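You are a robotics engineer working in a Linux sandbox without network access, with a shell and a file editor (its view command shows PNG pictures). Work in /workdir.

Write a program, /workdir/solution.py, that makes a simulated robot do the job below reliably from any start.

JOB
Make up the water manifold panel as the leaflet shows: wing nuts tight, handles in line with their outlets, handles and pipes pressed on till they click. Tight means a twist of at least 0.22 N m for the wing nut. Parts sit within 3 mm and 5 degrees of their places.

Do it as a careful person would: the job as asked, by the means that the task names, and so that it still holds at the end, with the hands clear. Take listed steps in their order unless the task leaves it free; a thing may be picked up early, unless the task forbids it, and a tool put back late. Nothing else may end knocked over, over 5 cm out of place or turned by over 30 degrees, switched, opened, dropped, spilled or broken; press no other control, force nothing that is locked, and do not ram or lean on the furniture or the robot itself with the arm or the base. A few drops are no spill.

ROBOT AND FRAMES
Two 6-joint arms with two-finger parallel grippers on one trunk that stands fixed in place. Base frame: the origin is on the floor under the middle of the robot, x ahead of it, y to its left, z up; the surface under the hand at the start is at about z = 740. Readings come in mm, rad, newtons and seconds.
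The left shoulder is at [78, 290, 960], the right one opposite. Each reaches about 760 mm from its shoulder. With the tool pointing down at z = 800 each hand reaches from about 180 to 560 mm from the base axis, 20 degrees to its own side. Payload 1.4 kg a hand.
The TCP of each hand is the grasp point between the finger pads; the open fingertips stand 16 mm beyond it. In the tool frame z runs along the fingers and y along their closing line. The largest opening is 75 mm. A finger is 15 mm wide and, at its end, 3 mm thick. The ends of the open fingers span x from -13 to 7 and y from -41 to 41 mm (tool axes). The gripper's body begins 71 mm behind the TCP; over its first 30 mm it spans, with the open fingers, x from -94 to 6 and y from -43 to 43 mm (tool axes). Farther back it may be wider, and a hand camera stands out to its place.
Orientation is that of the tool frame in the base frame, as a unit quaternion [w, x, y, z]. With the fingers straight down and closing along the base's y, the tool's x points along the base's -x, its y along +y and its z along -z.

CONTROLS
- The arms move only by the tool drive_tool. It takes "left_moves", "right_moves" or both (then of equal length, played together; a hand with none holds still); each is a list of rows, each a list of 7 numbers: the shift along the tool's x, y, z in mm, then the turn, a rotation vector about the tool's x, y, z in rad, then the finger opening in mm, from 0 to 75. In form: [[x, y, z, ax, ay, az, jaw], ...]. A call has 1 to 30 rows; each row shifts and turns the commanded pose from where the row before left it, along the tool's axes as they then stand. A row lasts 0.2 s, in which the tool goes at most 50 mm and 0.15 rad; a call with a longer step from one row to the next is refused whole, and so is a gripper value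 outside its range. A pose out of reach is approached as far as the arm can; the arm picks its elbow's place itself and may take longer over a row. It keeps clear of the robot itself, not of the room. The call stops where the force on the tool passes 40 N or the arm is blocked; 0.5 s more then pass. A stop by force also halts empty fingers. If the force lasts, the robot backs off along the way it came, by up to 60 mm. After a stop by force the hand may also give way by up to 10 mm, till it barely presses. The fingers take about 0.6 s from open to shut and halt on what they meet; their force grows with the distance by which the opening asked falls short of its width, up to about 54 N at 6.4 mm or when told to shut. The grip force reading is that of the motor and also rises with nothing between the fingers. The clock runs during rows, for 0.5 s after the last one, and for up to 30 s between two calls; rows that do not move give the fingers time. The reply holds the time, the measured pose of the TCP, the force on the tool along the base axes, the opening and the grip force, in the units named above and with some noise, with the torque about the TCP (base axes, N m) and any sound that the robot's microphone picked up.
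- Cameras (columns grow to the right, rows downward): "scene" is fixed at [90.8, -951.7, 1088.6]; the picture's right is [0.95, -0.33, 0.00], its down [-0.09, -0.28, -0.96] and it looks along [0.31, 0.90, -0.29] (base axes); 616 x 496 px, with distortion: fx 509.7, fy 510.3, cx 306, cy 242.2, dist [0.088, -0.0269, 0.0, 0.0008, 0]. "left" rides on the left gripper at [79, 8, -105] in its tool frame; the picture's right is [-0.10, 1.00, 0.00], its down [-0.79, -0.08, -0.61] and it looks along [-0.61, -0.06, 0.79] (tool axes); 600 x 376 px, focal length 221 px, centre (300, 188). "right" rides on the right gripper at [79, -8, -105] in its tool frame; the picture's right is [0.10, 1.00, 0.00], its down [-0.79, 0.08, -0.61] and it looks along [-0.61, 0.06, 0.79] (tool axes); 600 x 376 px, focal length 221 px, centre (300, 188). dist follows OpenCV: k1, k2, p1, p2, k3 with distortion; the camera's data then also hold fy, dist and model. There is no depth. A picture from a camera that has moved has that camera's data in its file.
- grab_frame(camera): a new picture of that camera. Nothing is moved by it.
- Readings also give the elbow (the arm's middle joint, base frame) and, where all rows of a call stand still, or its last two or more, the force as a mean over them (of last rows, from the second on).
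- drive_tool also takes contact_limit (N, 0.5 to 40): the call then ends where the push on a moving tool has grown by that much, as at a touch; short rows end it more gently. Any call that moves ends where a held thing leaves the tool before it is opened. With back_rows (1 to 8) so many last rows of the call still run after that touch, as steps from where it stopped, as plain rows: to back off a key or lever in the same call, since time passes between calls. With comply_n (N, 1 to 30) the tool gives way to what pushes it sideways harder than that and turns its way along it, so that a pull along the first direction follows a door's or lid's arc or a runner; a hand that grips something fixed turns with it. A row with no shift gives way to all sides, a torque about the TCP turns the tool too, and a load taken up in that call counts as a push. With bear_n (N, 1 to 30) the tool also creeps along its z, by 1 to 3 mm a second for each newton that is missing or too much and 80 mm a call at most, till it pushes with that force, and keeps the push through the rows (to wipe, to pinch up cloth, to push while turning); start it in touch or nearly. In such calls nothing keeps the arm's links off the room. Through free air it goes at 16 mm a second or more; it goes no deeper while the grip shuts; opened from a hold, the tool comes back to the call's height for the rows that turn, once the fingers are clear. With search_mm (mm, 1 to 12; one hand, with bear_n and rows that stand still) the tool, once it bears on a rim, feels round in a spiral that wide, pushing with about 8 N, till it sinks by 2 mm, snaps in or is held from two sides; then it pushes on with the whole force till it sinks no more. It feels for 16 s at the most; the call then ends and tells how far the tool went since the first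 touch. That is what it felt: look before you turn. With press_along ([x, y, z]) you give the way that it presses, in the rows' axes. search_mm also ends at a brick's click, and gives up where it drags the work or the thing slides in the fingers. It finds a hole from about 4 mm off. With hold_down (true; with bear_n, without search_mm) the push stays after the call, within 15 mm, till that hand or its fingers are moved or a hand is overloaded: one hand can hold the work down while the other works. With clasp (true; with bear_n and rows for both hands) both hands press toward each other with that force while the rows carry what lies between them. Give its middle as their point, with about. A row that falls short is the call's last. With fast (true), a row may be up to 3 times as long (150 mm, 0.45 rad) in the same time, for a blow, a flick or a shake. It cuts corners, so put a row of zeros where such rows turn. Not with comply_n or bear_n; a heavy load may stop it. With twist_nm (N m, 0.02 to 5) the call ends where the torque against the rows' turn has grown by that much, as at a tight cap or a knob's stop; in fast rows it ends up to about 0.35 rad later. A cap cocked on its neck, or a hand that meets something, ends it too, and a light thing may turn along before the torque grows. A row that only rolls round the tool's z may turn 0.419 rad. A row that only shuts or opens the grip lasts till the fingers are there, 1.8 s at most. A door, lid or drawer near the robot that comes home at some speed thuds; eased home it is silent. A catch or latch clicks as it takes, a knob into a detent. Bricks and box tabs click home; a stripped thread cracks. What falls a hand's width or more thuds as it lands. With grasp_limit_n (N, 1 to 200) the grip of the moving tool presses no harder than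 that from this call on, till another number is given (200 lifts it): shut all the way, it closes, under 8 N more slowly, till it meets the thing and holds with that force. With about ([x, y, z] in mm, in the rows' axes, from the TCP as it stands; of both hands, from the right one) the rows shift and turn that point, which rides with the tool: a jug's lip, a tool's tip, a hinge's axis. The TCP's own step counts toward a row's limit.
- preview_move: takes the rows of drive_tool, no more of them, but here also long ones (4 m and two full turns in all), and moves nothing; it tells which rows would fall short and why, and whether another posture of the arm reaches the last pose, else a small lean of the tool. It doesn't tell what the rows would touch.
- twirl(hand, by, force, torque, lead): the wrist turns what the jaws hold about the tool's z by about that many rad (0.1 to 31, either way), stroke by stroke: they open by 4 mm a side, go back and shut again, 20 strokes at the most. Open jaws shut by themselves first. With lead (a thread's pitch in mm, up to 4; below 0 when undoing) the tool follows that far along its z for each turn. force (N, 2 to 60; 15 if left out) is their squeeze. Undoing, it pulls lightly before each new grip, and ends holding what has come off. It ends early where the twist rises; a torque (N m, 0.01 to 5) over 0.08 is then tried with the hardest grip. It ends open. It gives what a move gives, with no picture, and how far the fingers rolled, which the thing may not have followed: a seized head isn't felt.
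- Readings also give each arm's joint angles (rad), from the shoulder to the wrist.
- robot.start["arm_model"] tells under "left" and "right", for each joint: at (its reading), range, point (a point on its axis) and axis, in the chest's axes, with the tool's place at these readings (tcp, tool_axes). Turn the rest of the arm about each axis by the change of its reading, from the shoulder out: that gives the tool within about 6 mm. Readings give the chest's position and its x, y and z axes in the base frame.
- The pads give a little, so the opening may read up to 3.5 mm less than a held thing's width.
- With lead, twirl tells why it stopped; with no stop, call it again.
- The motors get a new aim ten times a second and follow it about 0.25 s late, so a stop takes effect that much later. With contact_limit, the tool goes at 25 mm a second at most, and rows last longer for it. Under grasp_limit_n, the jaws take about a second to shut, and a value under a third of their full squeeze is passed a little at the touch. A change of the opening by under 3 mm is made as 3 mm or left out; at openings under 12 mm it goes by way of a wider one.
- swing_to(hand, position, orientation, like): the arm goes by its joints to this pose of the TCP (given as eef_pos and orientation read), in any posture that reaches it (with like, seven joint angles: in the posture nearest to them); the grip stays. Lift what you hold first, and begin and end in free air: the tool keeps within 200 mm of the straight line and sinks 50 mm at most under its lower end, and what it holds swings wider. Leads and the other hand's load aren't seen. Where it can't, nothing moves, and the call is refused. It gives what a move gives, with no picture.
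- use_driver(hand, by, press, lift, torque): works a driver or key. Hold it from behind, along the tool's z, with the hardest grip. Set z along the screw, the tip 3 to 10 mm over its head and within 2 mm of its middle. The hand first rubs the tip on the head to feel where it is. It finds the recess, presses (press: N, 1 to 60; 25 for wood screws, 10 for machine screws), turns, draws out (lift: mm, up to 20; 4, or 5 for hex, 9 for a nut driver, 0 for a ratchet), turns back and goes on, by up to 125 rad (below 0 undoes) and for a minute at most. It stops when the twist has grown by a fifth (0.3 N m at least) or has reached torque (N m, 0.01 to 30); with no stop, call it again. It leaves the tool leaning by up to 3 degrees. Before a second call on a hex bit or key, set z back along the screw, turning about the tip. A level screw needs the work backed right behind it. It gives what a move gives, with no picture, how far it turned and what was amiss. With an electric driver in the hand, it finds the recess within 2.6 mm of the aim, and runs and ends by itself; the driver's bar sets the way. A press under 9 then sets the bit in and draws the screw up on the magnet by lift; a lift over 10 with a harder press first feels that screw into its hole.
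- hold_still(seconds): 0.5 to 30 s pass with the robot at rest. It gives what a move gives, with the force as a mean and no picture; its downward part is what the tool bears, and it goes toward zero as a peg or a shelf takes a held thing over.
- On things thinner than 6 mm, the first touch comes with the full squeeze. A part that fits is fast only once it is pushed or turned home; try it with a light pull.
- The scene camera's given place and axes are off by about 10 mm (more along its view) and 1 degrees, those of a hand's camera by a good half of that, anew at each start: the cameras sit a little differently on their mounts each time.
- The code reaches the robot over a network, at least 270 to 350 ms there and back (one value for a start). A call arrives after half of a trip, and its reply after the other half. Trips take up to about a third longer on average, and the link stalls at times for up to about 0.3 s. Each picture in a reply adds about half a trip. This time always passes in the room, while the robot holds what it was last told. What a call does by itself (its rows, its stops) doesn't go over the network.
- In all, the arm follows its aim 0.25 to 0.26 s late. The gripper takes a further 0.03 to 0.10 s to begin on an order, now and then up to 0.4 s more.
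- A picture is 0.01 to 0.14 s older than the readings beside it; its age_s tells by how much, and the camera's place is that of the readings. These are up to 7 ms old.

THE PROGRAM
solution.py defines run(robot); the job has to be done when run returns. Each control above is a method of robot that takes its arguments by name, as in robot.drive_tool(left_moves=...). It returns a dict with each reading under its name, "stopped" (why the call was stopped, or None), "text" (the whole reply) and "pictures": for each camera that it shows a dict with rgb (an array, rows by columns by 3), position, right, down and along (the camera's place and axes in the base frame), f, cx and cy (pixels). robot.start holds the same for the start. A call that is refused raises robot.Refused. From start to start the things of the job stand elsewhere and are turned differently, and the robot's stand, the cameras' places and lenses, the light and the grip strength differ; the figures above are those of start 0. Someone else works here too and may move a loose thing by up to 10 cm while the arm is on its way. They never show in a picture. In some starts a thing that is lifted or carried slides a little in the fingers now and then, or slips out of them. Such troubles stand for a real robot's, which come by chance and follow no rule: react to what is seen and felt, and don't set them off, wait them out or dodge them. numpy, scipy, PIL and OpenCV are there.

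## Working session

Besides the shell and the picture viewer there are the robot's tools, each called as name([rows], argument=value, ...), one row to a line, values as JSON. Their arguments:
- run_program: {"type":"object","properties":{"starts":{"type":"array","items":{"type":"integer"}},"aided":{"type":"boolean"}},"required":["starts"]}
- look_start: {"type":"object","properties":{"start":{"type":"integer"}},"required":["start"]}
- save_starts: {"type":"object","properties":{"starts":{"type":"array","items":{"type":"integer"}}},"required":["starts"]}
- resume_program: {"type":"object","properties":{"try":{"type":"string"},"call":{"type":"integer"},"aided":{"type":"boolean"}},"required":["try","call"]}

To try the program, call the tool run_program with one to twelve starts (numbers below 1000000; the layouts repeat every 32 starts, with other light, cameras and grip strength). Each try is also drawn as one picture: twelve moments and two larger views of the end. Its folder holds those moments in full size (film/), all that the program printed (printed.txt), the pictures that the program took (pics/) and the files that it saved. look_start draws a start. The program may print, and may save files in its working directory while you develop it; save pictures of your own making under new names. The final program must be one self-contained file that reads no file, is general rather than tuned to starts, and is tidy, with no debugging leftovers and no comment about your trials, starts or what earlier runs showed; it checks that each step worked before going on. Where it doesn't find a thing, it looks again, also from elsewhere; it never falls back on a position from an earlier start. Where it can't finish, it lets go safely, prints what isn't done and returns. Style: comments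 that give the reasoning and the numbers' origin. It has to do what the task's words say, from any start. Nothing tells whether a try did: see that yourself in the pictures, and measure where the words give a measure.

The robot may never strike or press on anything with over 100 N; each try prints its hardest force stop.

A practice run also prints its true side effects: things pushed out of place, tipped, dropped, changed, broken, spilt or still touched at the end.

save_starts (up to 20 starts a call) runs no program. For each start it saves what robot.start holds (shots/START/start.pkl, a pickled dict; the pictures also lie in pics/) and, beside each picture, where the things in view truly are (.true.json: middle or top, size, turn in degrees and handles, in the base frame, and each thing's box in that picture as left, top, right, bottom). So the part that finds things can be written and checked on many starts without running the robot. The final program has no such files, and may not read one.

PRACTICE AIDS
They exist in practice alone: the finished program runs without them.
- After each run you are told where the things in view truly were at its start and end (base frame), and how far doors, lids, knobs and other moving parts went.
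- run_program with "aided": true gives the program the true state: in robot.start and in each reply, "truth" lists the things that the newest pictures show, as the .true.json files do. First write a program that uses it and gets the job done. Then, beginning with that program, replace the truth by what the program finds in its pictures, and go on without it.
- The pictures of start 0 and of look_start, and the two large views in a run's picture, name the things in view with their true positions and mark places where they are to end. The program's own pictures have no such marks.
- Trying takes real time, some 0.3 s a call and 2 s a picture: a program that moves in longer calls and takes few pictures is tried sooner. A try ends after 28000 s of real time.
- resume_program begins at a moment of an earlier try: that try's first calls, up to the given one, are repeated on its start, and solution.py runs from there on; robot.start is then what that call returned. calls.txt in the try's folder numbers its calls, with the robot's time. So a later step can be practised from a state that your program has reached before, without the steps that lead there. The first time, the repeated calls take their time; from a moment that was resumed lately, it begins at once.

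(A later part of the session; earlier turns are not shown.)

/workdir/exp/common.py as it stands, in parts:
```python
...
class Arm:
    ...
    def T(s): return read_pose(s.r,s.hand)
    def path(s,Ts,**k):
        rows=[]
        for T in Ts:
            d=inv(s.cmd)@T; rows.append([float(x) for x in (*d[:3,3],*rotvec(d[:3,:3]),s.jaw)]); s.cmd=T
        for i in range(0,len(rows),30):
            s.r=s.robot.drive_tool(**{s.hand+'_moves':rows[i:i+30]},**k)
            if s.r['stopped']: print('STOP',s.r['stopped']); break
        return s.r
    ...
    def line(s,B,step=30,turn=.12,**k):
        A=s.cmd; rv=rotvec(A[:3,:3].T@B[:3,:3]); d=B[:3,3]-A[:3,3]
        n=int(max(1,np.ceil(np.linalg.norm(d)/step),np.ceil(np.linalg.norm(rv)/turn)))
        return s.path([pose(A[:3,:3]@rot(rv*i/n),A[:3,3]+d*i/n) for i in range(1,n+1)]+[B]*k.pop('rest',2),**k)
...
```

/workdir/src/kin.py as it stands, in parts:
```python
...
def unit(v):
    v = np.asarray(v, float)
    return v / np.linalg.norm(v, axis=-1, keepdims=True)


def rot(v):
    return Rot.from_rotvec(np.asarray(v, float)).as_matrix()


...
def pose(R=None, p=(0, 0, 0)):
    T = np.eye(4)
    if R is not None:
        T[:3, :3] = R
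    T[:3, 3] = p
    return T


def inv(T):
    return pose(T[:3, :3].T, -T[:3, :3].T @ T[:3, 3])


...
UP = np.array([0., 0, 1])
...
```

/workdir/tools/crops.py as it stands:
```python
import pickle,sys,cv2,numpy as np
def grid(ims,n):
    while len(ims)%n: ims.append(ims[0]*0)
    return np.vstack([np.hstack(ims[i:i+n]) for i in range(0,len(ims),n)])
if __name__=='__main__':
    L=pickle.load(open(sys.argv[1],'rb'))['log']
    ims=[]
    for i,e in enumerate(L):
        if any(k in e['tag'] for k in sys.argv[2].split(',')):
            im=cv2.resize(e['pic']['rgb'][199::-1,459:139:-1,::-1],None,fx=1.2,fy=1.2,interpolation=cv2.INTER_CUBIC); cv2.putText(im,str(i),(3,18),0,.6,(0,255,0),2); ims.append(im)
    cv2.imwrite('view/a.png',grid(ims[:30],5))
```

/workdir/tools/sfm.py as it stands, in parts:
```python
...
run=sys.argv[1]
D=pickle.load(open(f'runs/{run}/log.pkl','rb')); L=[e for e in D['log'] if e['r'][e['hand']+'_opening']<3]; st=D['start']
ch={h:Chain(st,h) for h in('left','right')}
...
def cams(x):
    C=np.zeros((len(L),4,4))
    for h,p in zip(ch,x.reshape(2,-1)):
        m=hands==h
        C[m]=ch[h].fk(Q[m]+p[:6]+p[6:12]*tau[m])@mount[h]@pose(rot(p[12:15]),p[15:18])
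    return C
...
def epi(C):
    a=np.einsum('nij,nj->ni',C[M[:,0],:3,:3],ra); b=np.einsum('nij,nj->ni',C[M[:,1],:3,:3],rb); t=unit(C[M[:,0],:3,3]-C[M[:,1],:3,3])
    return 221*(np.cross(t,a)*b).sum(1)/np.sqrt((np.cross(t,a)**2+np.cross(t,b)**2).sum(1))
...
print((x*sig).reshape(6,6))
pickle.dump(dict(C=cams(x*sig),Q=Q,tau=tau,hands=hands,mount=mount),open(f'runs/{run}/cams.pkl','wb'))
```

```bash
cd /workdir
cat > tools/ortho.py <<'E'
import sys,pickle,cv2; sys.path.insert(0,'src')
from kin import *
def load(run):
    D=pickle.load(open(f'runs/{run}/log.pkl','rb')); L=[e for e in D['log'] if e['r'][e['hand']+'_opening']<3]
    return L,pickle.load(open(f'runs/{run}/cams.pkl','rb'))
mask=np.full((376,600),255,np.uint8); cv2.fillPoly(mask,[np.array([[290,160],[310,160],[440,290],[440,376],[160,376],[160,290]])],0)
def ortho(L,C,sel,o,ex,ey,w,h,s,cosmin=.6,n=12,tick=10):
    o,ex,ey=map(np.array,(o,ex,ey)); u,v=np.meshgrid(np.arange(-w,w,1/s),np.arange(h,-h,-1/s)); P=o+u[...,None]*ex+v[...,None]*ey; ims=[]
    for i in sorted(sel,key=lambda i:np.linalg.norm(C[i,:3,3]-o)):
        if unit(C[i,:3,3]-o)@np.cross(ex,ey)<cosmin: continue
        p=(P-C[i,:3,3])@C[i,:3,:3]; uv=(p[...,:2]/np.maximum(p[...,2:],1)*220.9+[299.5,187.5]).astype(np.float32)
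        m=cv2.remap(mask,uv,None,0)
        if m.mean()<128: continue
        im=cv2.remap(L[i]['pic']['rgb'][...,::-1],uv,None,cv2.INTER_CUBIC).astype(np.float32); im[m==0]=np.nan; ims.append(im)
        if len(ims)==n: break
    im=np.nan_to_num(np.nanmean(ims,0)); im=(255*(im/255).clip(0,1)**.75).astype(np.uint8); g=im.copy()
    for x in range(-(w//tick)*tick,w,tick): cv2.line(g,(int((x+w)*s),0),(int((x+w)*s),9999),(255,255,0),1); cv2.putText(im,str(x),(int((x+w)*s)+1,10),0,.38,(255,255,255))
    for y in range(-(h//tick)*tick,h,tick): cv2.line(g,(0,int((h-y)*s)),(9999,int((h-y)*s)),(255,255,0),1); cv2.putText(im,str(y),(0,int((h-y)*s)-1),0,.38,(255,255,255))
    return cv2.addWeighted(im,.8,g,.2,0)
if __name__=='__main__':
    L,c=load('004_start0'); sel=np.nonzero(c['hands']=='right')[0]
    a=ortho(L,c['C'],sel,[440,-133,770],[0,-1,0],[1,0,0],145,145,4,.7)
    b=ortho(L,c['C'],sel,[482,-356,772],[0,-1,0],[1,0,0],70,145,4,.85,n=5)
    cv2.imwrite('view/a.png',np.hstack([a,b]))
E
python3 tools/ortho.py 2>/dev/null
```

```text
(no output)
```

View /workdir/view/a.png

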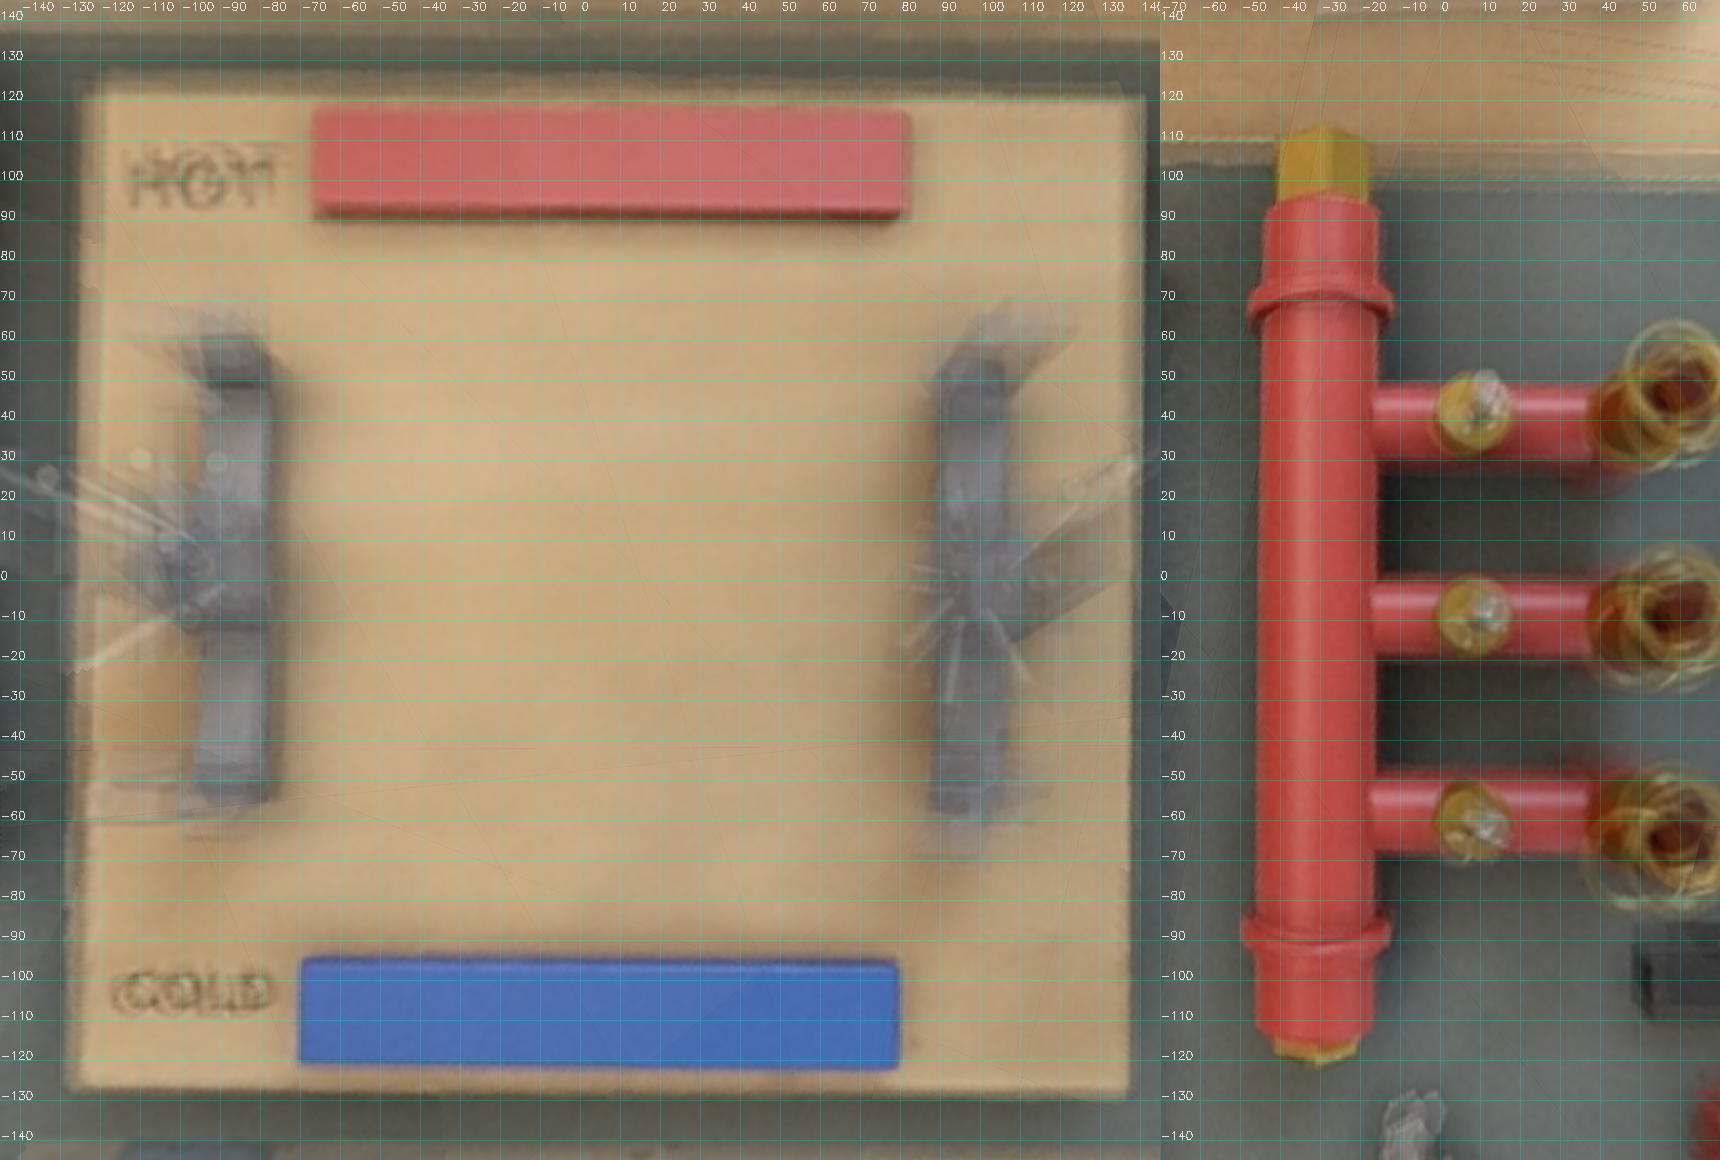

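```bash
cd /workdir; cat > /tmp/o.py <<'E'
import sys; sys.path.insert(0,'tools')
from ortho import *
L,c=load('004_start0'); sel=np.nonzero(c['hands']=='right')[0]; C=c['C']
a=ortho(L,C,sel,[440,-420,752],[0,-1,0],[1,0,0],130,200,2,.7,tick=20,n=8)
def crop(i,p,r=45,s=3.5):
    q=(np.array(p)-C[i,:3,3])@C[i,:3,:3]; u=q[:2]/q[2]*220.9+[299.5,187.5]; k=r/q[2]*220.9/200
    im=cv2.warpAffine(L[i]['pic']['rgb'][...,::-1],np.array([[-k,0,u[0]+200*k],[0,-k,u[1]+200*k]]),(400,400),flags=cv2.INTER_CUBIC|cv2.WARP_INVERSE_MAP)
    return (255*(im/255)**.75).astype(np.uint8)
def best(p,el,n=1):
    o=[]
    for i in range(len(L)):
        q=(np.array(p)-C[i,:3,3])@C[i,:3,:3]; u=q[:2]/q[2]*220.9+[299.5,187.5]
        if q[2]>0 and 30<u[0]<570 and 25<u[1]<350 and mask[int(u[1])+20,int(u[0])] and unit(C[i,:3,3]-p)[2]<el: o.append((q[2]*(1.3 if i not in sel else 1),i))
    return [i for _,i in sorted(o)[:n]]
ims=[]
for p,el,r in(([440,-44,797],.7,65),([440,-228,797],.8,65),([474,-385,785],.7,55),([330,-438,762],.75,28),([235,-398,748],.99,28),([325,-354,760],.99,26)):
    ims+=[crop(i,p,r) for i in best(p,el)]
cv2.imwrite('view/a.png',np.hstack([a,np.vstack([np.hstack(ims[:3]),np.hstack(ims[3:6])])]))
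E
python3 /tmp/o.py 2>/dev/null
```

```text
(no output)
```

View /workdir/view/a.png

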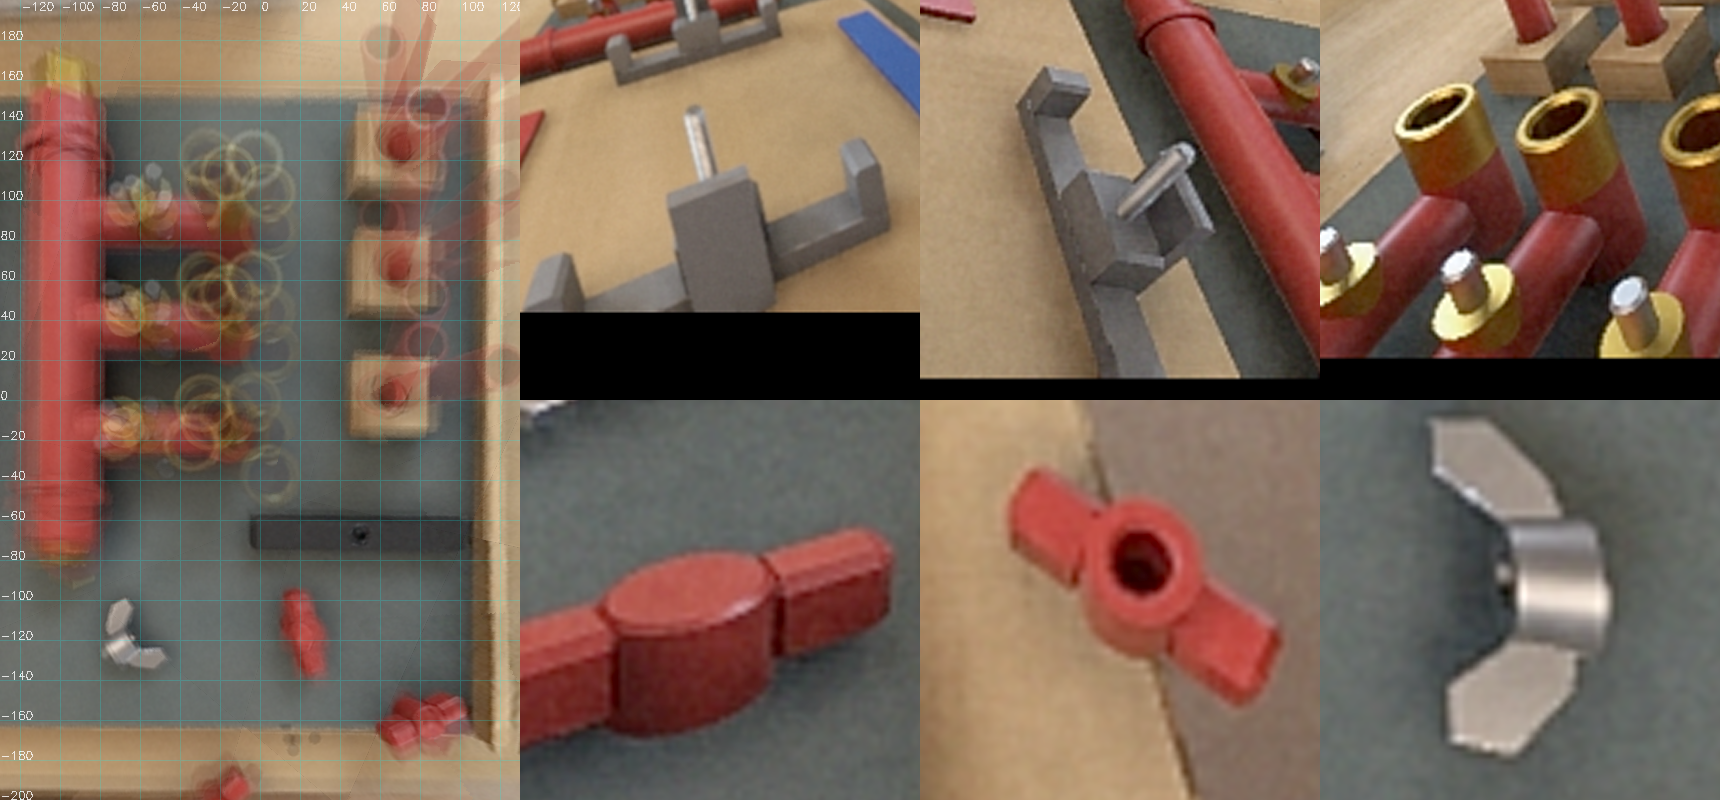

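```bash
cd /workdir; cat > src/solid.py <<'E'


# ---------------------------------------------------------------- solids

NONE, RED, BLUE, WOOD, MAT, GREY, STEEL, BRASS, BLACK, HOLE, HAND = range(11)


def carry(T, points):
    return points @ np.swapaxes(T[..., :3, :3], -1, -2) + T[..., None, :3, 3]


class Solid:
    """A convex solid between two rings of corners."""
    SPACING = 1.5   # mm between edge samples: about two pixels at the fingertips

    def __init__(self, stuff, lower, upper):
        self.stuff = stuff
        a, b = np.array(lower, float), np.array(upper, float)
        self.corners = np.vstack([a, b])
        n = len(a)
        a2, b2 = np.roll(a, -1, 0), np.roll(b, -1, 0)
        normals = unit(np.vstack([np.cross(b2 - a, b - a2), np.cross(a, a2).sum(0), np.cross(b, b2).sum(0)]))
        on_face = np.vstack([a, a[0], b[0]])
        self.normals = normals * np.sign(((on_face - self.corners.mean(0)) * normals).sum(1))[:, None]
        self.offsets = (self.normals * on_face).sum(1)
        edges = []
        for i in range(n):
            for p, q, other in ((a[i], a2[i], n), (b[i], b2[i], n + 1), (a[i], b[i], (i - 1) % n)):
                length = np.linalg.norm(q - p)
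                count = int(np.ceil(min(length / self.SPACING, 8 + length / 6) - 0.37)) or 1
                for t in (np.arange(count) + 0.5) / count:
                    edges.append([p + t * (q - p), (q - p) / count, self.normals[i], self.normals[other]])
        self.edges = np.array(edges)


def prism(stuff, axis, outline, low, high, taper=1.0):
    """An outline in the plane of the two other axes, drawn out along one axis."""
    outline = np.array(outline, float)
    top = outline.mean(0) + (outline - outline.mean(0)) * taper
    return Solid(stuff, np.insert(outline, axis, low, 1), np.insert(top, axis, high, 1))


def box(stuff, x0, x1, y0, y1, z0, z1):
    return prism(stuff, 2, [(x0, y0), (x1, y0), (x1, y1), (x0, y1)], z0, z1)


def rod(stuff, axis, middle, radius, low, high, taper=1.0, sides=20, phase=0.0):
    a = (np.arange(sides) + phase) * 2 * np.pi / sides
    return prism(stuff, axis, middle + radius * np.c_[np.cos(a), np.sin(a)], low, high, taper)


class Shape:
    """Solids that move together."""

    def __init__(self, solids):
        self.solids = solids
        self.stuff = np.array([s.stuff for s in solids])
        most = max(len(s.offsets) for s in solids)
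        self.normals = np.array([np.resize(s.normals, (most, 3)) for s in solids])
        self.offsets = np.array([np.resize(s.offsets, most) for s in solids])
        self.bounds = np.array([[s.corners.min(0), s.corners.max(0)] for s in solids])
        self.corners = np.vstack([s.corners for s in solids])
        self.middle = (self.corners.min(0) + self.corners.max(0)) / 2
        self.radius = np.linalg.norm(self.corners - self.middle, axis=1).max()
        self.edges = np.vstack([s.edges for s in solids])
        self.owner = np.concatenate([[i] * len(s.edges) for i, s in enumerate(solids)])
        self.sharp = (self.edges[:, 2] * self.edges[:, 3]).sum(1) < 0.8

    def outline(self, eye):
        """The edge samples that can show from the eye: silhouettes and sharp creases."""
        facing = np.einsum('nij,nj->ni', self.edges[:, 2:], eye - self.edges[:, 0]) > 0
        return np.nonzero((facing[:, 0] != facing[:, 1]) | (facing[:, 0] & self.sharp))[0]

    def cast(self, eye, rays):
        """Distance, stuff and normal where each unit ray first meets the shape."""
        depth, stuff, normal = np.full(len(rays), np.inf), np.zeros(len(rays), int), np.zeros_like(rays)
        to = self.middle - eye
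        near = np.nonzero(to @ to - (rays @ to) ** 2 < self.radius ** 2)[0]
        slab = (self.bounds - eye).astype('f4').transpose(1, 2, 0)[..., None] / (rays[near].T[:, None] + 1e-9).astype('f4')
        k, r = np.nonzero(np.minimum(*slab).max(0) <= np.maximum(*slab).min(0))
        r = near[r]
        slope = np.einsum('nij,nj->ni', self.normals[k], rays[r]) + 1e-12
        t = (self.offsets - self.normals @ eye)[k] / slope
        entry = np.where(slope < 0, t, 0)
        face, entry = entry.argmax(1), entry.max(1)
        hit = np.nonzero((entry > 0) & (entry <= np.where(slope > 0, t, np.inf).min(1)))[0]
        hit = hit[np.argsort(-entry[hit])]   # the nearest is written last
        depth[r[hit]], stuff[r[hit]], normal[r[hit]] = entry[hit], self.stuff[k[hit]], self.normals[k[hit], face[hit]]
        return depth, stuff, normal
E
cat > tools/shapes0.py <<'E'
D0=dict(
 panel=dict(t=15,s0=95,s1=121,sy=75,sh=4,y0=84,y1=100,fl=8,x1=55,x0=45,ph=28,cx=13,ch=30,fx=12,f0=101,f1=105,fh=48,sr=3,sty=92,cham=3,chz=6,top=69),
 man=dict(r=15,L=105,c0=77,c1=82,cr=19,br=10,bz=0,sx=38,ox=78,orad=13,oz0=-19,oz1=14,oz2=32,hr=9,nr=9,nz0=8,nz1=16,sr=3.5,sz=28,pitch=50,h1=123,h0=109,hex=13),
 handle=dict(r=8,h=18,w=4.5,z0=3,z1=17,L=20,hr=4.5,c=1.5),
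 nut=dict(r=7.5,tp=.9,h=10,w=1.5,a0=7,b0=3,a1=12,b1=4,a2=19,b2=12,a3=17,b3=20,a4=12,b4=19,a5=6,b5=10),
 bar=dict(w=8,L=52,h=12,hr=4.5),
 pipe=dict(r=8,h=90,hr=5.5),
 block=dict(w=18,h=22),
 tray=dict(x=160,y=390,rw=12,rh=12,rx=162,t=14))
def build(kind,d,col=RED,side=1):
    g=type('G',(),d)
    if kind=='panel':
        S=[box(WOOD,-130,130,-135,135,-g.t,0),box(RED,g.s0,g.s1,-g.sy,g.sy,0,g.sh),box(BLUE,-g.s1,-g.s0,-g.sy,g.sy,0,g.sh)]
        for s in(1,-1):
            S+=[box(GREY,-g.x1,g.x1,s*g.y0,s*g.y1,0,g.fl),box(GREY,-g.fx,g.fx,s*g.f0,s*g.f1,0,g.fh),rod(STEEL,2,(0,s*g.sty),g.sr,g.ch,g.top-1),rod(STEEL,2,(0,s*g.sty),g.sr,g.top-1,g.top,.7)]
            S+=[prism(GREY,1,[(-g.cx,g.fl),(g.cx,g.fl),(g.cx,g.ch-g.chz),(g.cx-g.cham,g.ch),(g.cham-g.cx,g.ch),(-g.cx,g.ch-g.chz)],s*g.y0,s*g.y1)]
            S+=[prism(GREY,1,[(k*g.x0,g.fl),(k*g.x1,g.fl),(k*g.x1,g.ph),(k*(g.x0+g.cham),g.ph),(k*g.x0,g.ph-g.chz)],s*g.y0,s*g.y1) for k in(1,-1)]
    if kind=='man':
        k=side
        S=[rod(col,1,(0,0),g.r,-g.L,g.L),rod(col,1,(0,0),g.cr,g.c0,g.c1),rod(col,1,(0,0),g.cr,-g.c1,-g.c0),rod(BRASS,1,(0,0),g.hex,g.L,g.h1,sides=6,phase=.5),rod(BRASS,1,(0,0),g.hex,-g.h0,-g.L,sides=6,phase=.5)]
        for y in(-g.pitch,0,g.pitch):
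            S+=[rod(col,0,(y,g.bz),g.br,0,k*g.ox),rod(col,2,(k*g.ox,y),g.orad,g.oz0,g.oz1),rod(BRASS,2,(k*g.ox,y),g.orad,g.oz1,g.oz2),rod(HOLE,2,(k*g.ox,y),g.hr,g.oz2-1,g.oz2+.05),
                rod(BRASS,2,(k*g.sx,y),g.nr,g.nz0,g.nz1),rod(STEEL,2,(k*g.sx,y),g.sr,g.nz1,g.sz)]
    if kind=='handle':
        S=[rod(col,2,(0,0),g.r,0,g.h),rod(HOLE,2,(0,0),g.hr,-.05,1),prism(col,1,[(-g.L+g.c,g.z0),(g.L-g.c,g.z0),(g.L,g.z0+g.c),(g.L,g.z1-g.c),(g.L-g.c,g.z1),(g.c-g.L,g.z1),(-g.L,g.z1-g.c),(-g.L,g.z0+g.c)],-g.w,g.w)]
    if kind=='nut':
        S=[rod(STEEL,2,(0,0),g.r,0,g.h,g.tp)]+[prism(STEEL,1,[(k*d[f'a{i}'],d[f'b{i}']) for i in range(6)],-g.w,g.w) for k in(1,-1)]
    if kind=='bar': S=[box(BLACK,-g.L,g.L,-g.w,g.w,0,g.h),rod(HOLE,2,(0,0),g.hr,g.h-1,g.h+.05)]
    if kind=='pipe': S=[rod(col,2,(0,0),g.r,0,g.h),rod(HOLE,2,(0,0),g.hr,g.h-1,g.h+.05)]
    if kind=='block': S=[box(WOOD,-g.w,g.w,-g.w,g.w,0,g.h)]
    if kind=='tray': S=[box(MAT,-g.x,g.x,-g.y,g.y,-.3,0),box(WOOD,-g.rx,g.rx,-g.y-g.rw,g.y+g.rw,-g.t,-2)]+[box(WOOD,-g.rx,g.rx,s*g.y,s*(g.y+g.rw),-2,g.rh) for s in(1,-1)]
    return Shape(S)
E
cat > tools/shapefit.py <<'E'
import sys,time; sys.path.insert(0,'tools')
from ortho import *
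from scipy.ndimage import gaussian_filter1d
import scipy.sparse as sp, scipy.sparse.linalg as sl, copy
exec(open('src/solid.py').read()); exec(open('tools/shapes0.py').read())
np.set_printoptions(suppress=True,linewidth=200,precision=3)
run=sys.argv[1]; L,c=load(run); C=c['C'].copy(); hands=c['hands']
st=pickle.load(open(f'runs/{run}/log.pkl','rb'))['start']
D=pickle.load(open('D.pkl','rb')) if len(sys.argv)>2 else copy.deepcopy(D0)
Z=lambda a:rot(UP*np.radians(a)); O=[]
for t in st['truth']:
    n,p,y=t['name'],np.array(t['centre']),t['yaw']; col=RED if 'red' in n or 'hot' in n else BLUE
    if 'panel' in n: O.append(['panel',0,1,pose(Z(y+90),[*p[:2],769])]); P=pose(Z(y+90),[*p[:2],754]); O.append(['tray',0,1,P])
    elif 'manifold' in n: k=1 if col==RED else -1; R=Z(y+90*k); O.append(['man',col,k,pose(R,[*(p-R@[36*k,7,0])[:2],773])])
    elif 'bar' in n: O.append(['bar',0,1,pose(Z(y+90),[*p[:2],754])])
    elif 'handle' in n and t['tilt'] in(0,180): R=Z(y+90)@rot([np.radians(t['tilt']),0,0]); O.append(['handle',col,1,pose(R,p-R@[0,0,9])])
    elif 'nut' in n:
        R=Z(y)@rot([np.radians(t['tilt'])*{35:-1,30:-1,14:1}.get(int(y),1),0,0]); O.append(['nut',0,1,pose(R,p-R@[0,0,10])])
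for s,col in((1,BLUE),(-1,RED)):
    for x in(5,65,125): O+=[['pipe',col,1,P@pose(None,[x,s*345,0])],['block',0,1,P@pose(None,[x,s*345,0])]]
F=220.9; c0=np.array([299.5,187.5])
def proj(p): return p[:,:2]/np.maximum(p[:,2:],1)*F+c0
def cast(shapes,Ci,uv):
    rays=unit(np.c_[(uv-c0)/F,np.ones(len(uv))]); d=np.full(len(uv),np.inf); s=np.zeros(len(uv),int); N=np.zeros((len(uv),3))
    for o,sh in zip(O,shapes):
        M=inv(o[3])@Ci; a,b,n=sh.cast(M[:3,3],rays@M[:3,:3].T); m=a<d; d[m]=a[m]; s[m]=b[m]; N[m]=n[m]@o[3][:3,:3].T
    return d,s,N
def measure(i,shapes,R,kinds=None):
    out=[]
    for k,(o,sh) in enumerate(zip(O,shapes)):
        if kinds and o[0] not in kinds: continue
        M=inv(C[i])@o[3]; idx=sh.outline(inv(M)[:3,3]); p=carry(M,sh.edges[idx,0]); u=proj(p); t=proj(p+sh.edges[idx,1]@M[:3,:3].T*.01)-u
        ok=(p[:,2]>30)&(np.linalg.norm(p,axis=1)<420)&(u>3).all(1)&(u<[596,372]).all(1); ok[ok]=mask[u[ok,1].astype(int)+3,u[ok,0].astype(int)]>0
        out.append(np.c_[np.full(len(idx),k),idx,u,t*100,np.linalg.norm(p,axis=1)][ok])
    A=np.vstack(out)
    if len(A)<3: return None
    u=A[:,2:4]; ln=np.linalg.norm(A[:,4:6],axis=1); n=A[:,[5,4]]*[1,-1]/ln[:,None]
    d,s,N=cast(shapes,C[i],np.vstack([u,u-n*.8,u+n*.8])); d=d.reshape(3,-1); s=s.reshape(3,-1); N=N.reshape(3,-1,3)
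    ok=(d[0]>A[:,6]-.5)&((s[1]!=s[2])|(((N[1]*N[2]).sum(1)<.5)&(R<3)))
    A,u,n,ln,s=A[ok],u[ok],n[ok],ln[ok],s[:,ok]
    if len(A)<3: return None
    t=np.arange(-R-2,R+2.1,.5); im=L[i]['pic']['rgb'].astype('f4')
    pr=cv2.remap(im,(u[:,None]+n[:,None]*t[:,None]).astype('f4'),None,cv2.INTER_CUBIC,borderMode=cv2.BORDER_REPLICATE)
    G=gaussian_filter1d(pr,1.2,1,order=1)*2; g=np.linalg.norm(G,axis=2)
    pk=(g[:,1:-1]>=g[:,2:])&(g[:,1:-1]>g[:,:-2])&(abs(t[1:-1])<=R); sc=np.where(pk,g[:,1:-1],0)*np.exp(-.5*(t[1:-1]/R)**2); j=sc.argmax(1)+1; r=np.arange(len(j))
    off=t[j]+.25*(g[r,j-1]-g[r,j+1])/(g[r,j-1]+g[r,j+1]-2*g[r,j]-1e-6); gg=sc.max(1)
    w=np.minimum(ln/2,1)*gg**2/(gg**2+12**2)*np.where(s[1]==s[2],.3,1)
    return dict(o=A[:,0].astype(int),idx=A[:,1].astype(int),u=u,n=n,off=np.where(gg>0,off,0),w=w,s=s,lum=G[r,j].sum(1)/(g[r,j]+1e-6)/1.732)
def jac(p,n):
    g=np.c_[n*F/p[:,2:],-(n*p[:,:2]).sum(1)*F/p[:,2]**2]; return g
def step(R,mode,kinds=None):
    shapes=[build(o[0],D[o[0]],o[1],o[2]) for o in O]
    names=[(k,n) for k in D for n in D[k] if (k,n) not in(('tray','t'),('tray','rx'))] if mode=='shape' else []
    dP={}
    for o,sh in zip(O,shapes):
        if names and (o[0],o[2]) not in dP:
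            l=[]
            for j,(k,n) in enumerate(names):
                if k==o[0]:
                    e=build(k,{**D[k],n:D[k][n]+1e-6},o[1],o[2]).edges[:,0]
                    if e.shape==sh.edges[:,0].shape: l.append((j,(e-sh.edges[:,0])*1e6))
            dP[o[0],o[2]]=l
    nC=2 if mode=='rigid' else len(L); N=6*nC+6*len(O)+len(names)+2; H=np.zeros((N,N)); b=np.zeros(N); res=[]; MS=[]
    for i in range(len(L)):
        m=measure(i,shapes,R,kinds); MS.append(m)
        if m is None: continue
        ci=int(hands[i]=='right') if mode=='rigid' else i; hb=int(hands[i]=='right')
        for k in np.unique(m['o']):
            q=m['o']==k; o=O[k]; pl=shapes[k].edges[m['idx'][q],0]; pw=carry(o[3],pl); g=jac(carry(inv(C[i]),pw),m['n'][q])@C[i,:3,:3].T
            J=[-np.cross(pw-P[:3,3],g),-g,np.cross(pw-o[3][:3,3],g),g,m['lum'][q,None]]; cols=[*range(6*ci,6*ci+6),*range(6*nC+6*k,6*nC+6*k+6),N-2+hb]
            for j,e in dP.get((o[0],o[2]),[]): J.append(((g@o[3][:3,:3])*e[m['idx'][q]]).sum(1)[:,None]); cols.append(6*nC+6*len(O)+j)
            J=np.hstack(J); r=m['off'][q]; w=m['w'][q]/(1+(r/(R*.3))**2); H[np.ix_(cols,cols)]+=J.T@(J*w[:,None]); b[cols]+=J.T@(w*r); res+=list(r[m['w'][q]>.3])
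    pri=np.r_[np.tile([1e4]*3+[.05]*3,nC),np.tile([300]*3+[1]*3,len(O))*(1e7 if mode=='rigid' else 1),[300 if n=='tp' else 2 for k,n in names],1,1]; pri[6*nC:6*nC+6]=1e12
    x=np.linalg.solve(H+np.diag(pri),b)*(1.3 if mode!='shape' else 1.5)
    for i in range(len(L)):
        ci=int(hands[i]=='right') if mode=='rigid' else i; Rr=rot(x[6*ci:6*ci+3]); C[i]=pose(Rr,x[6*ci+3:6*ci+6]+P[:3,3]-Rr@P[:3,3])@C[i]
    for k,o in enumerate(O): v=x[6*nC+6*k:][:6]; o[3]=pose(rot(v[:3])@o[3][:3,:3],o[3][:3,3]+v[3:])
    for j,(k,n) in enumerate(names): D[k][n]+=x[6*nC+6*len(O)+j]
    print(R,mode,len(res),np.median(np.abs(res)).round(3),'bias',x[-2:],flush=True); return MS
for R in(10,8,6,4): step(R,'rigid',('panel','man','pipe'))
for R in(4,4,3): step(R,'pose')
for R in(4,4,3,3,2.5,2.5,2,2,2,2): MS=step(R,'shape')
for k in D: print(k,{n:round(float(v),1) for n,v in D[k].items()})
for o in O:
    if o[0]!='block': print(o[0],o[3][:3,3].round(1),np.degrees(Rot.from_matrix(o[3][:3,:3]).as_euler('ZYX')).round(1))
pickle.dump(D,open('D.pkl','wb')); pickle.dump(dict(C=C,O=O,MS=MS),open(f'runs/{run}/fit.pkl','wb'))
E
time python3 tools/shapefit.py 004_start0
```

```text
10 rigid 96902 4.093 bias [0.445 0.443]
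8 rigid 96225 3.204 bias [0.382 0.452]
6 rigid 93507 2.331 bias [0.257 0.425]
4 rigid 87500 1.573 bias [0.135 0.295]
4 pose 129164 1.51 bias [0.162 0.248]
4 pose 131366 1.036 bias [0.118 0.19 ]
3 pose 127742 0.722 bias [0.045 0.097]
4 shape 132116 0.706 bias [-0.071  0.085]
4 shape 132502 0.496 bias [-0.119  0.04 ]
3 shape 132912 0.395 bias [-0.175 -0.015]
3 shape 139018 0.348 bias [-0.201 -0.028]
2.5 shape 138686 0.324 bias [-0.218 -0.047]
2.5 shape 138737 0.311 bias [-0.225 -0.047]
2 shape 137256 0.29 bias [-0.216 -0.043]
2 shape 137342 0.279 bias [-0.219 -0.043]
2 shape 137284 0.275 bias [-0.224 -0.046]
2 shape 137312 0.274 bias [-0.225 -0.046]
panel {'t': 17.8, 's0': 95.7, 's1': 121.3, 'sy': 75.0, 'sh': 5.6, 'y0': 84.4, 'y1': 100.2, 'fl': 9.7, 'x1': 56.0, 'x0': 45.9, 'ph': 28.5, 'cx': 14.3, 'ch': 28.9, 'fx': 12.0, 'f0': 101.1, 'f1': 106.9, 'fh': 47.3, 'sr': 2.3, 'sty': 92.1, 'cham': 1.1, 'chz': 1.8, 'top': 67.0}
man {'r': 15.3, 'L': 103.8, 'c0': 77.2, 'c1': 82.5, 'cr': 18.7, 'br': 10.3, 'bz': -0.2, 'sx': 37.2, 'ox': 78.3, 'orad': 12.0, 'oz0': -18.0, 'oz1': 10.9, 'oz2': 32.0, 'hr': 9.6, 'nr': 9.3, 'nz0': 14.4, 'nz1': 14.3, 'sr': 3.6, 'sz': 25.6, 'pitch': 50.2, 'h1': 121.8, 'h0': 109.3, 'hex': 13.4}
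handle {'r': 7.9, 'h': 17.1, 'w': 4.7, 'z0': 4.7, 'z1': 15.8, 'L': 19.3, 'hr': 4.3, 'c': -0.4}
nut {'r': 11.5, 'tp': 0.6, 'h': 7.3, 'w': 0.1, 'a0': 7.9, 'b0': -0.0, 'a1': 17.9, 'b1': -1.5, 'a2': 18.8, 'b2': 6.8, 'a3': 12.1, 'b3': 14.7, 'a4': 7.5, 'b4': 16.2, 'a5': 6.8, 'b5': 8.9}
bar {'w': 8.0, 'L': 52.0, 'h': 11.4, 'hr': 3.9}
pipe {'r': 7.9, 'h': 89.4, 'hr': 6.1}
block {'w': 18.0, 'h': 19.7}
tray {'x': 164.0, 'y': 394.1, 'rw': 7.3, 'rh': 13.7, 'rx': 162.0, 't': 14.0}
panel [ 440. -133.  769.] [-0.  0. -0.]
tray [ 439.5 -133.2  750. ] [ 0.  -0.2  0. ]
man [ 475.2 -320.7  769.9] [-90.    0.3  -0. ]
bar [ 377.5 -464.2  750.8] [90.  -0.1  0.3]
man [475.1  54.7 770.1] [-90.    0.1  -0. ]
bar [377.7 198.2 751.2] [90.   0.2 -0. ]
nut [ 329.4 -358.7  759.8] [ 35.1   0.4 -90.1]
handle [ 286.  -493.4  750.5] [-65.1   0.4  -1.5]
handle [ 235.  -396.5  754.7] [ 134.1   -0.5 -179.4]
handle [ 329.4 -436.1  750.6] [-168.    -0.8   -0.3]
nut [333.4 204.5 759.6] [ 30.1   0.  -89.7]
pipe [444.9 213.2 751.7] [-0.7  0.1 -0.1]
pipe [505.2 213.1 751.7] [ 7.6  0.2 -0.1]
pipe [564.9 213.2 751.7] [ 5.6  0.6 -0.2]
pipe [ 444.8 -479.3  751.3] [-2.3  0.1  0.1]
pipe [ 504.9 -479.3  751.3] [4.7 0.2 0.2]
pipe [ 564.7 -479.3  751.4] [3.4 0.5 0.3]
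real	1m59.316s
user	2m43.663s
sys	0m0.511s
```

```bash
cd /workdir; sed -i 's/\[\*p\[:2\],769\]/[*p[:2],772]/; s/{35:-1,30:-1,14:1}/{35:1,30:1,14:1}/' tools/shapefit.py
python3 - <<'E'
import re
s=open('tools/shapes0.py').read()
a=s.index('D0=');b=s.index('def build')
s='''D0=dict(
 panel=dict(t=18,bx=130,by=135,s0=95,s1=121,sy=75,sh=6,y0=84,y1=100,fl=10,x1=56,x0=46,ph=29,cx=14,ch=29,fx=12,f0=101,f1=107,fh=48,sr=3,sty=92,cham=3,chz=5,top=66),
 man=dict(r=15,L=104,c0=77,c1=82,cr=19,br=10,bz=0,sx=37,ox=78,orad=12,oz0=-19,oz1=11,oz2=32,hr=9,nr=9,nz0=8,nz1=14,sr=3.5,sz=26,pitch=50,h1=122,h0=110,hex=13),
 handle=dict(r=8,h=18,w=4.5,z0=5,z1=17,L=20,hr=4.5,c=1.),
 nut=dict(r=7.5,tp=.9,h=10,w=1.5,a0=7,b0=3,a1=12,b1=4,a2=19,b2=12,a3=17,b3=20,a4=12,b4=19,a5=6,b5=10),
 bar=dict(w=8,L=52,h=12,hr=4),
 pipe=dict(r=8,h=90,hr=6),
 block=dict(w=18,h=20),
 tray=dict(x=164,y=393,rw=8,rh=14,rx=165,t=14))
'''+s[b:].replace('box(WOOD,-130,130,-135,135','box(WOOD,-g.bx,g.bx,-g.by,g.by')
open('tools/shapes0.py','w').write(s)
s=open('tools/shapefit.py').read()
s=s.replace("(('tray','t'),","(('man','pitch'),('panel','sty'),('man','ox'),('tray','t'),").replace("for R in(10,8,6,4)","for R in(10,10,8,8,6,6,4,4)").replace("for R in(4,4,3): step","for R in(5,5,4,4,3,3): step").replace("(4,4,3,3,2.5,2.5,2,2,2,2)","(3,3,2.5,2.5,2,2,2,2)")
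open('tools/shapefit.py','w').write(s)
E
OMP_NUM_THREADS=1 python3 tools/shapefit.py 004_start16 > /tmp/16.txt & OMP_NUM_THREADS=1 python3 tools/shapefit.py 004_start0 | tail -27; wait; tail -28 /tmp/16.txt | head -10
cat > /tmp/o.py <<'E'
import sys; sys.path.insert(0,'tools')
from ortho import *
from crops import grid
L,c=load('004_start0'); f=pickle.load(open('runs/004_start0/fit.pkl','rb')); ims=[]
for i in(69,70,110,114):
    im=cv2.resize(L[i]['pic']['rgb'][...,::-1],None,fx=4,fy=4,interpolation=cv2.INTER_CUBIC); m=f['MS'][i]
    for u,o in zip(m['u'],m['off']): cv2.circle(im,tuple((u*4+2).astype(int)),1,(0,255,0) if abs(o)<.6 else (255,0,255),-1)
    ims.append(im[599::-1,1650:750:-1])
cv2.imwrite('view/a.png',grid(ims,2))
E
python3 /tmp/o.py
```

```text
2 shape 139566 0.292 bias [-0.209 -0.043]
2 shape 141273 0.279 bias [-0.227 -0.05 ]
panel {'t': 17.4, 'bx': 129.9, 'by': 135.1, 's0': 95.6, 's1': 121.1, 'sy': 75.0, 'sh': 5.6, 'y0': 84.4, 'y1': 100.2, 'fl': 9.8, 'x1': 56.0, 'x0': 45.9, 'ph': 28.6, 'cx': 14.4, 'ch': 29.0, 'fx': 12.0, 'f0': 101.1, 'f1': 106.9, 'fh': 47.4, 'sr': 2.4, 'sty': 92.0, 'cham': 1.1, 'chz': 1.7, 'top': 66.9}
man {'r': 15.2, 'L': 103.5, 'c0': 77.0, 'c1': 82.4, 'cr': 18.7, 'br': 10.2, 'bz': -0.1, 'sx': 37.0, 'ox': 78.0, 'orad': 12.0, 'oz0': -17.9, 'oz1': 11.0, 'oz2': 32.1, 'hr': 9.5, 'nr': 9.3, 'nz0': 14.6, 'nz1': 14.5, 'sr': 3.6, 'sz': 25.7, 'pitch': 50.0, 'h1': 121.6, 'h0': 109.1, 'hex': 13.3}
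handle {'r': 7.9, 'h': 17.2, 'w': 4.7, 'z0': 4.7, 'z1': 15.8, 'L': 19.3, 'hr': 4.4, 'c': -0.4}
nut {'r': 6.9, 'tp': 0.9, 'h': 11.1, 'w': 0.1, 'a0': 7.4, 'b0': 2.6, 'a1': 12.1, 'b1': 4.1, 'a2': 18.8, 'b2': 12.0, 'a3': 17.9, 'b3': 19.9, 'a4': 12.1, 'b4': 19.9, 'a5': 6.6, 'b5': 11.2}
bar {'w': 8.0, 'L': 52.0, 'h': 11.3, 'hr': 3.9}
pipe {'r': 7.8, 'h': 90.2, 'hr': 6.0}
block {'w': 18.0, 'h': 19.7}
tray {'x': 164.4, 'y': 393.8, 'rw': 7.2, 'rh': 14.2, 'rx': 165.0, 't': 14.0}
panel [ 440. -133.  772.] [ 0.  0. -0.]
tray [ 439.9 -133.3  752.3] [ 0. -0.  0.]
man [ 475.1 -320.6  773.1] [-90.    0.5   0.1]
bar [ 377.7 -464.1  753.8] [90.  -0.2  0.4]
man [475.   54.6 773.2] [-90.   0.  -0.]
bar [377.8 197.7 754.5] [90.   0.1  0. ]
nut [ 318.7 -343.4  762.6] [35.2 -0.1 89.7]
handle [ 286.2 -493.5  753.2] [-65.1   0.5  -1.5]
handle [ 235.  -396.5  757.4] [ 134.1   -0.6 -179.4]
handle [ 329.5 -436.1  753.6] [-167.9   -0.7   -0.4]
nut [324.1 220.2 762.8] [30.3  0.2 90.1]
pipe [444.9 212.7 754. ] [ 3.1  0.  -0. ]
pipe [505.  212.6 753.9] [ 5.   0.1 -0.1]
pipe [564.6 212.7 753.8] [-7.3  0.6 -0.3]
pipe [ 444.9 -479.1  753.5] [-1.6  0.1  0.1]
pipe [ 504.9 -479.   753.5] [2.3 0.2 0.2]
pipe [ 564.8 -478.9  753.5] [0.4 0.4 0.2]
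2 shape 66069 0.558 bias [-0.1  -0.07]
2 shape 66369 0.547 bias [-0.097 -0.069]
panel {'t': 8.7, 'bx': 130.6, 'by': 136.3, 's0': 96.0, 's1': 121.6, 'sy': 74.1, 'sh': 5.7, 'y0': 84.1, 'y1': 97.7, 'fl': 10.7, 'x1': 56.1, 'x0': 46.0, 'ph': 29.9, 'cx': 14.1, 'ch': 29.6, 'fx': 11.2, 'f0': 98.8, 'f1': 106.0, 'fh': 49.9, 'sr': 2.4, 'sty': 92.0, 'cham': 1.3, 'chz': 3.3, 'top': 66.5}
man {'r': 15.0, 'L': 105.2, 'c0': 76.9, 'c1': 81.9, 'cr': 18.6, 'br': 9.1, 'bz': 0.5, 'sx': 37.4, 'ox': 78.0, 'orad': 11.2, 'oz0': -18.7, 'oz1': 8.8, 'oz2': 31.9, 'hr': 8.7, 'nr': 8.9, 'nz0': 6.5, 'nz1': 13.7, 'sr': 3.8, 'sz': 24.4, 'pitch': 50.0, 'h1': 124.4, 'h0': 109.9, 'hex': 13.0}
handle {'r': 6.6, 'h': 20.2, 'w': 4.5, 'z0': 5.9, 'z1': 18.2, 'L': 19.8, 'hr': 4.5, 'c': 0.7}
nut {'r': 7.9, 'tp': 0.9, 'h': 11.1, 'w': 1.5, 'a0': 8.1, 'b0': 3.8, 'a1': 11.0, 'b1': 4.0, 'a2': 17.7, 'b2': 13.6, 'a3': 15.4, 'b3': 17.2, 'a4': 13.3, 'b4': 17.9, 'a5': 6.3, 'b5': 10.4}
bar {'w': 7.8, 'L': 51.4, 'h': 12.1, 'hr': 5.4}
pipe {'r': 7.4, 'h': 91.5, 'hr': 6.7}
block {'w': 18.0, 'h': 19.7}
tray {'x': 165.0, 'y': 394.2, 'rw': 6.0, 'rh': 16.1, 'rx': 165.0, 't': 14.0}
```

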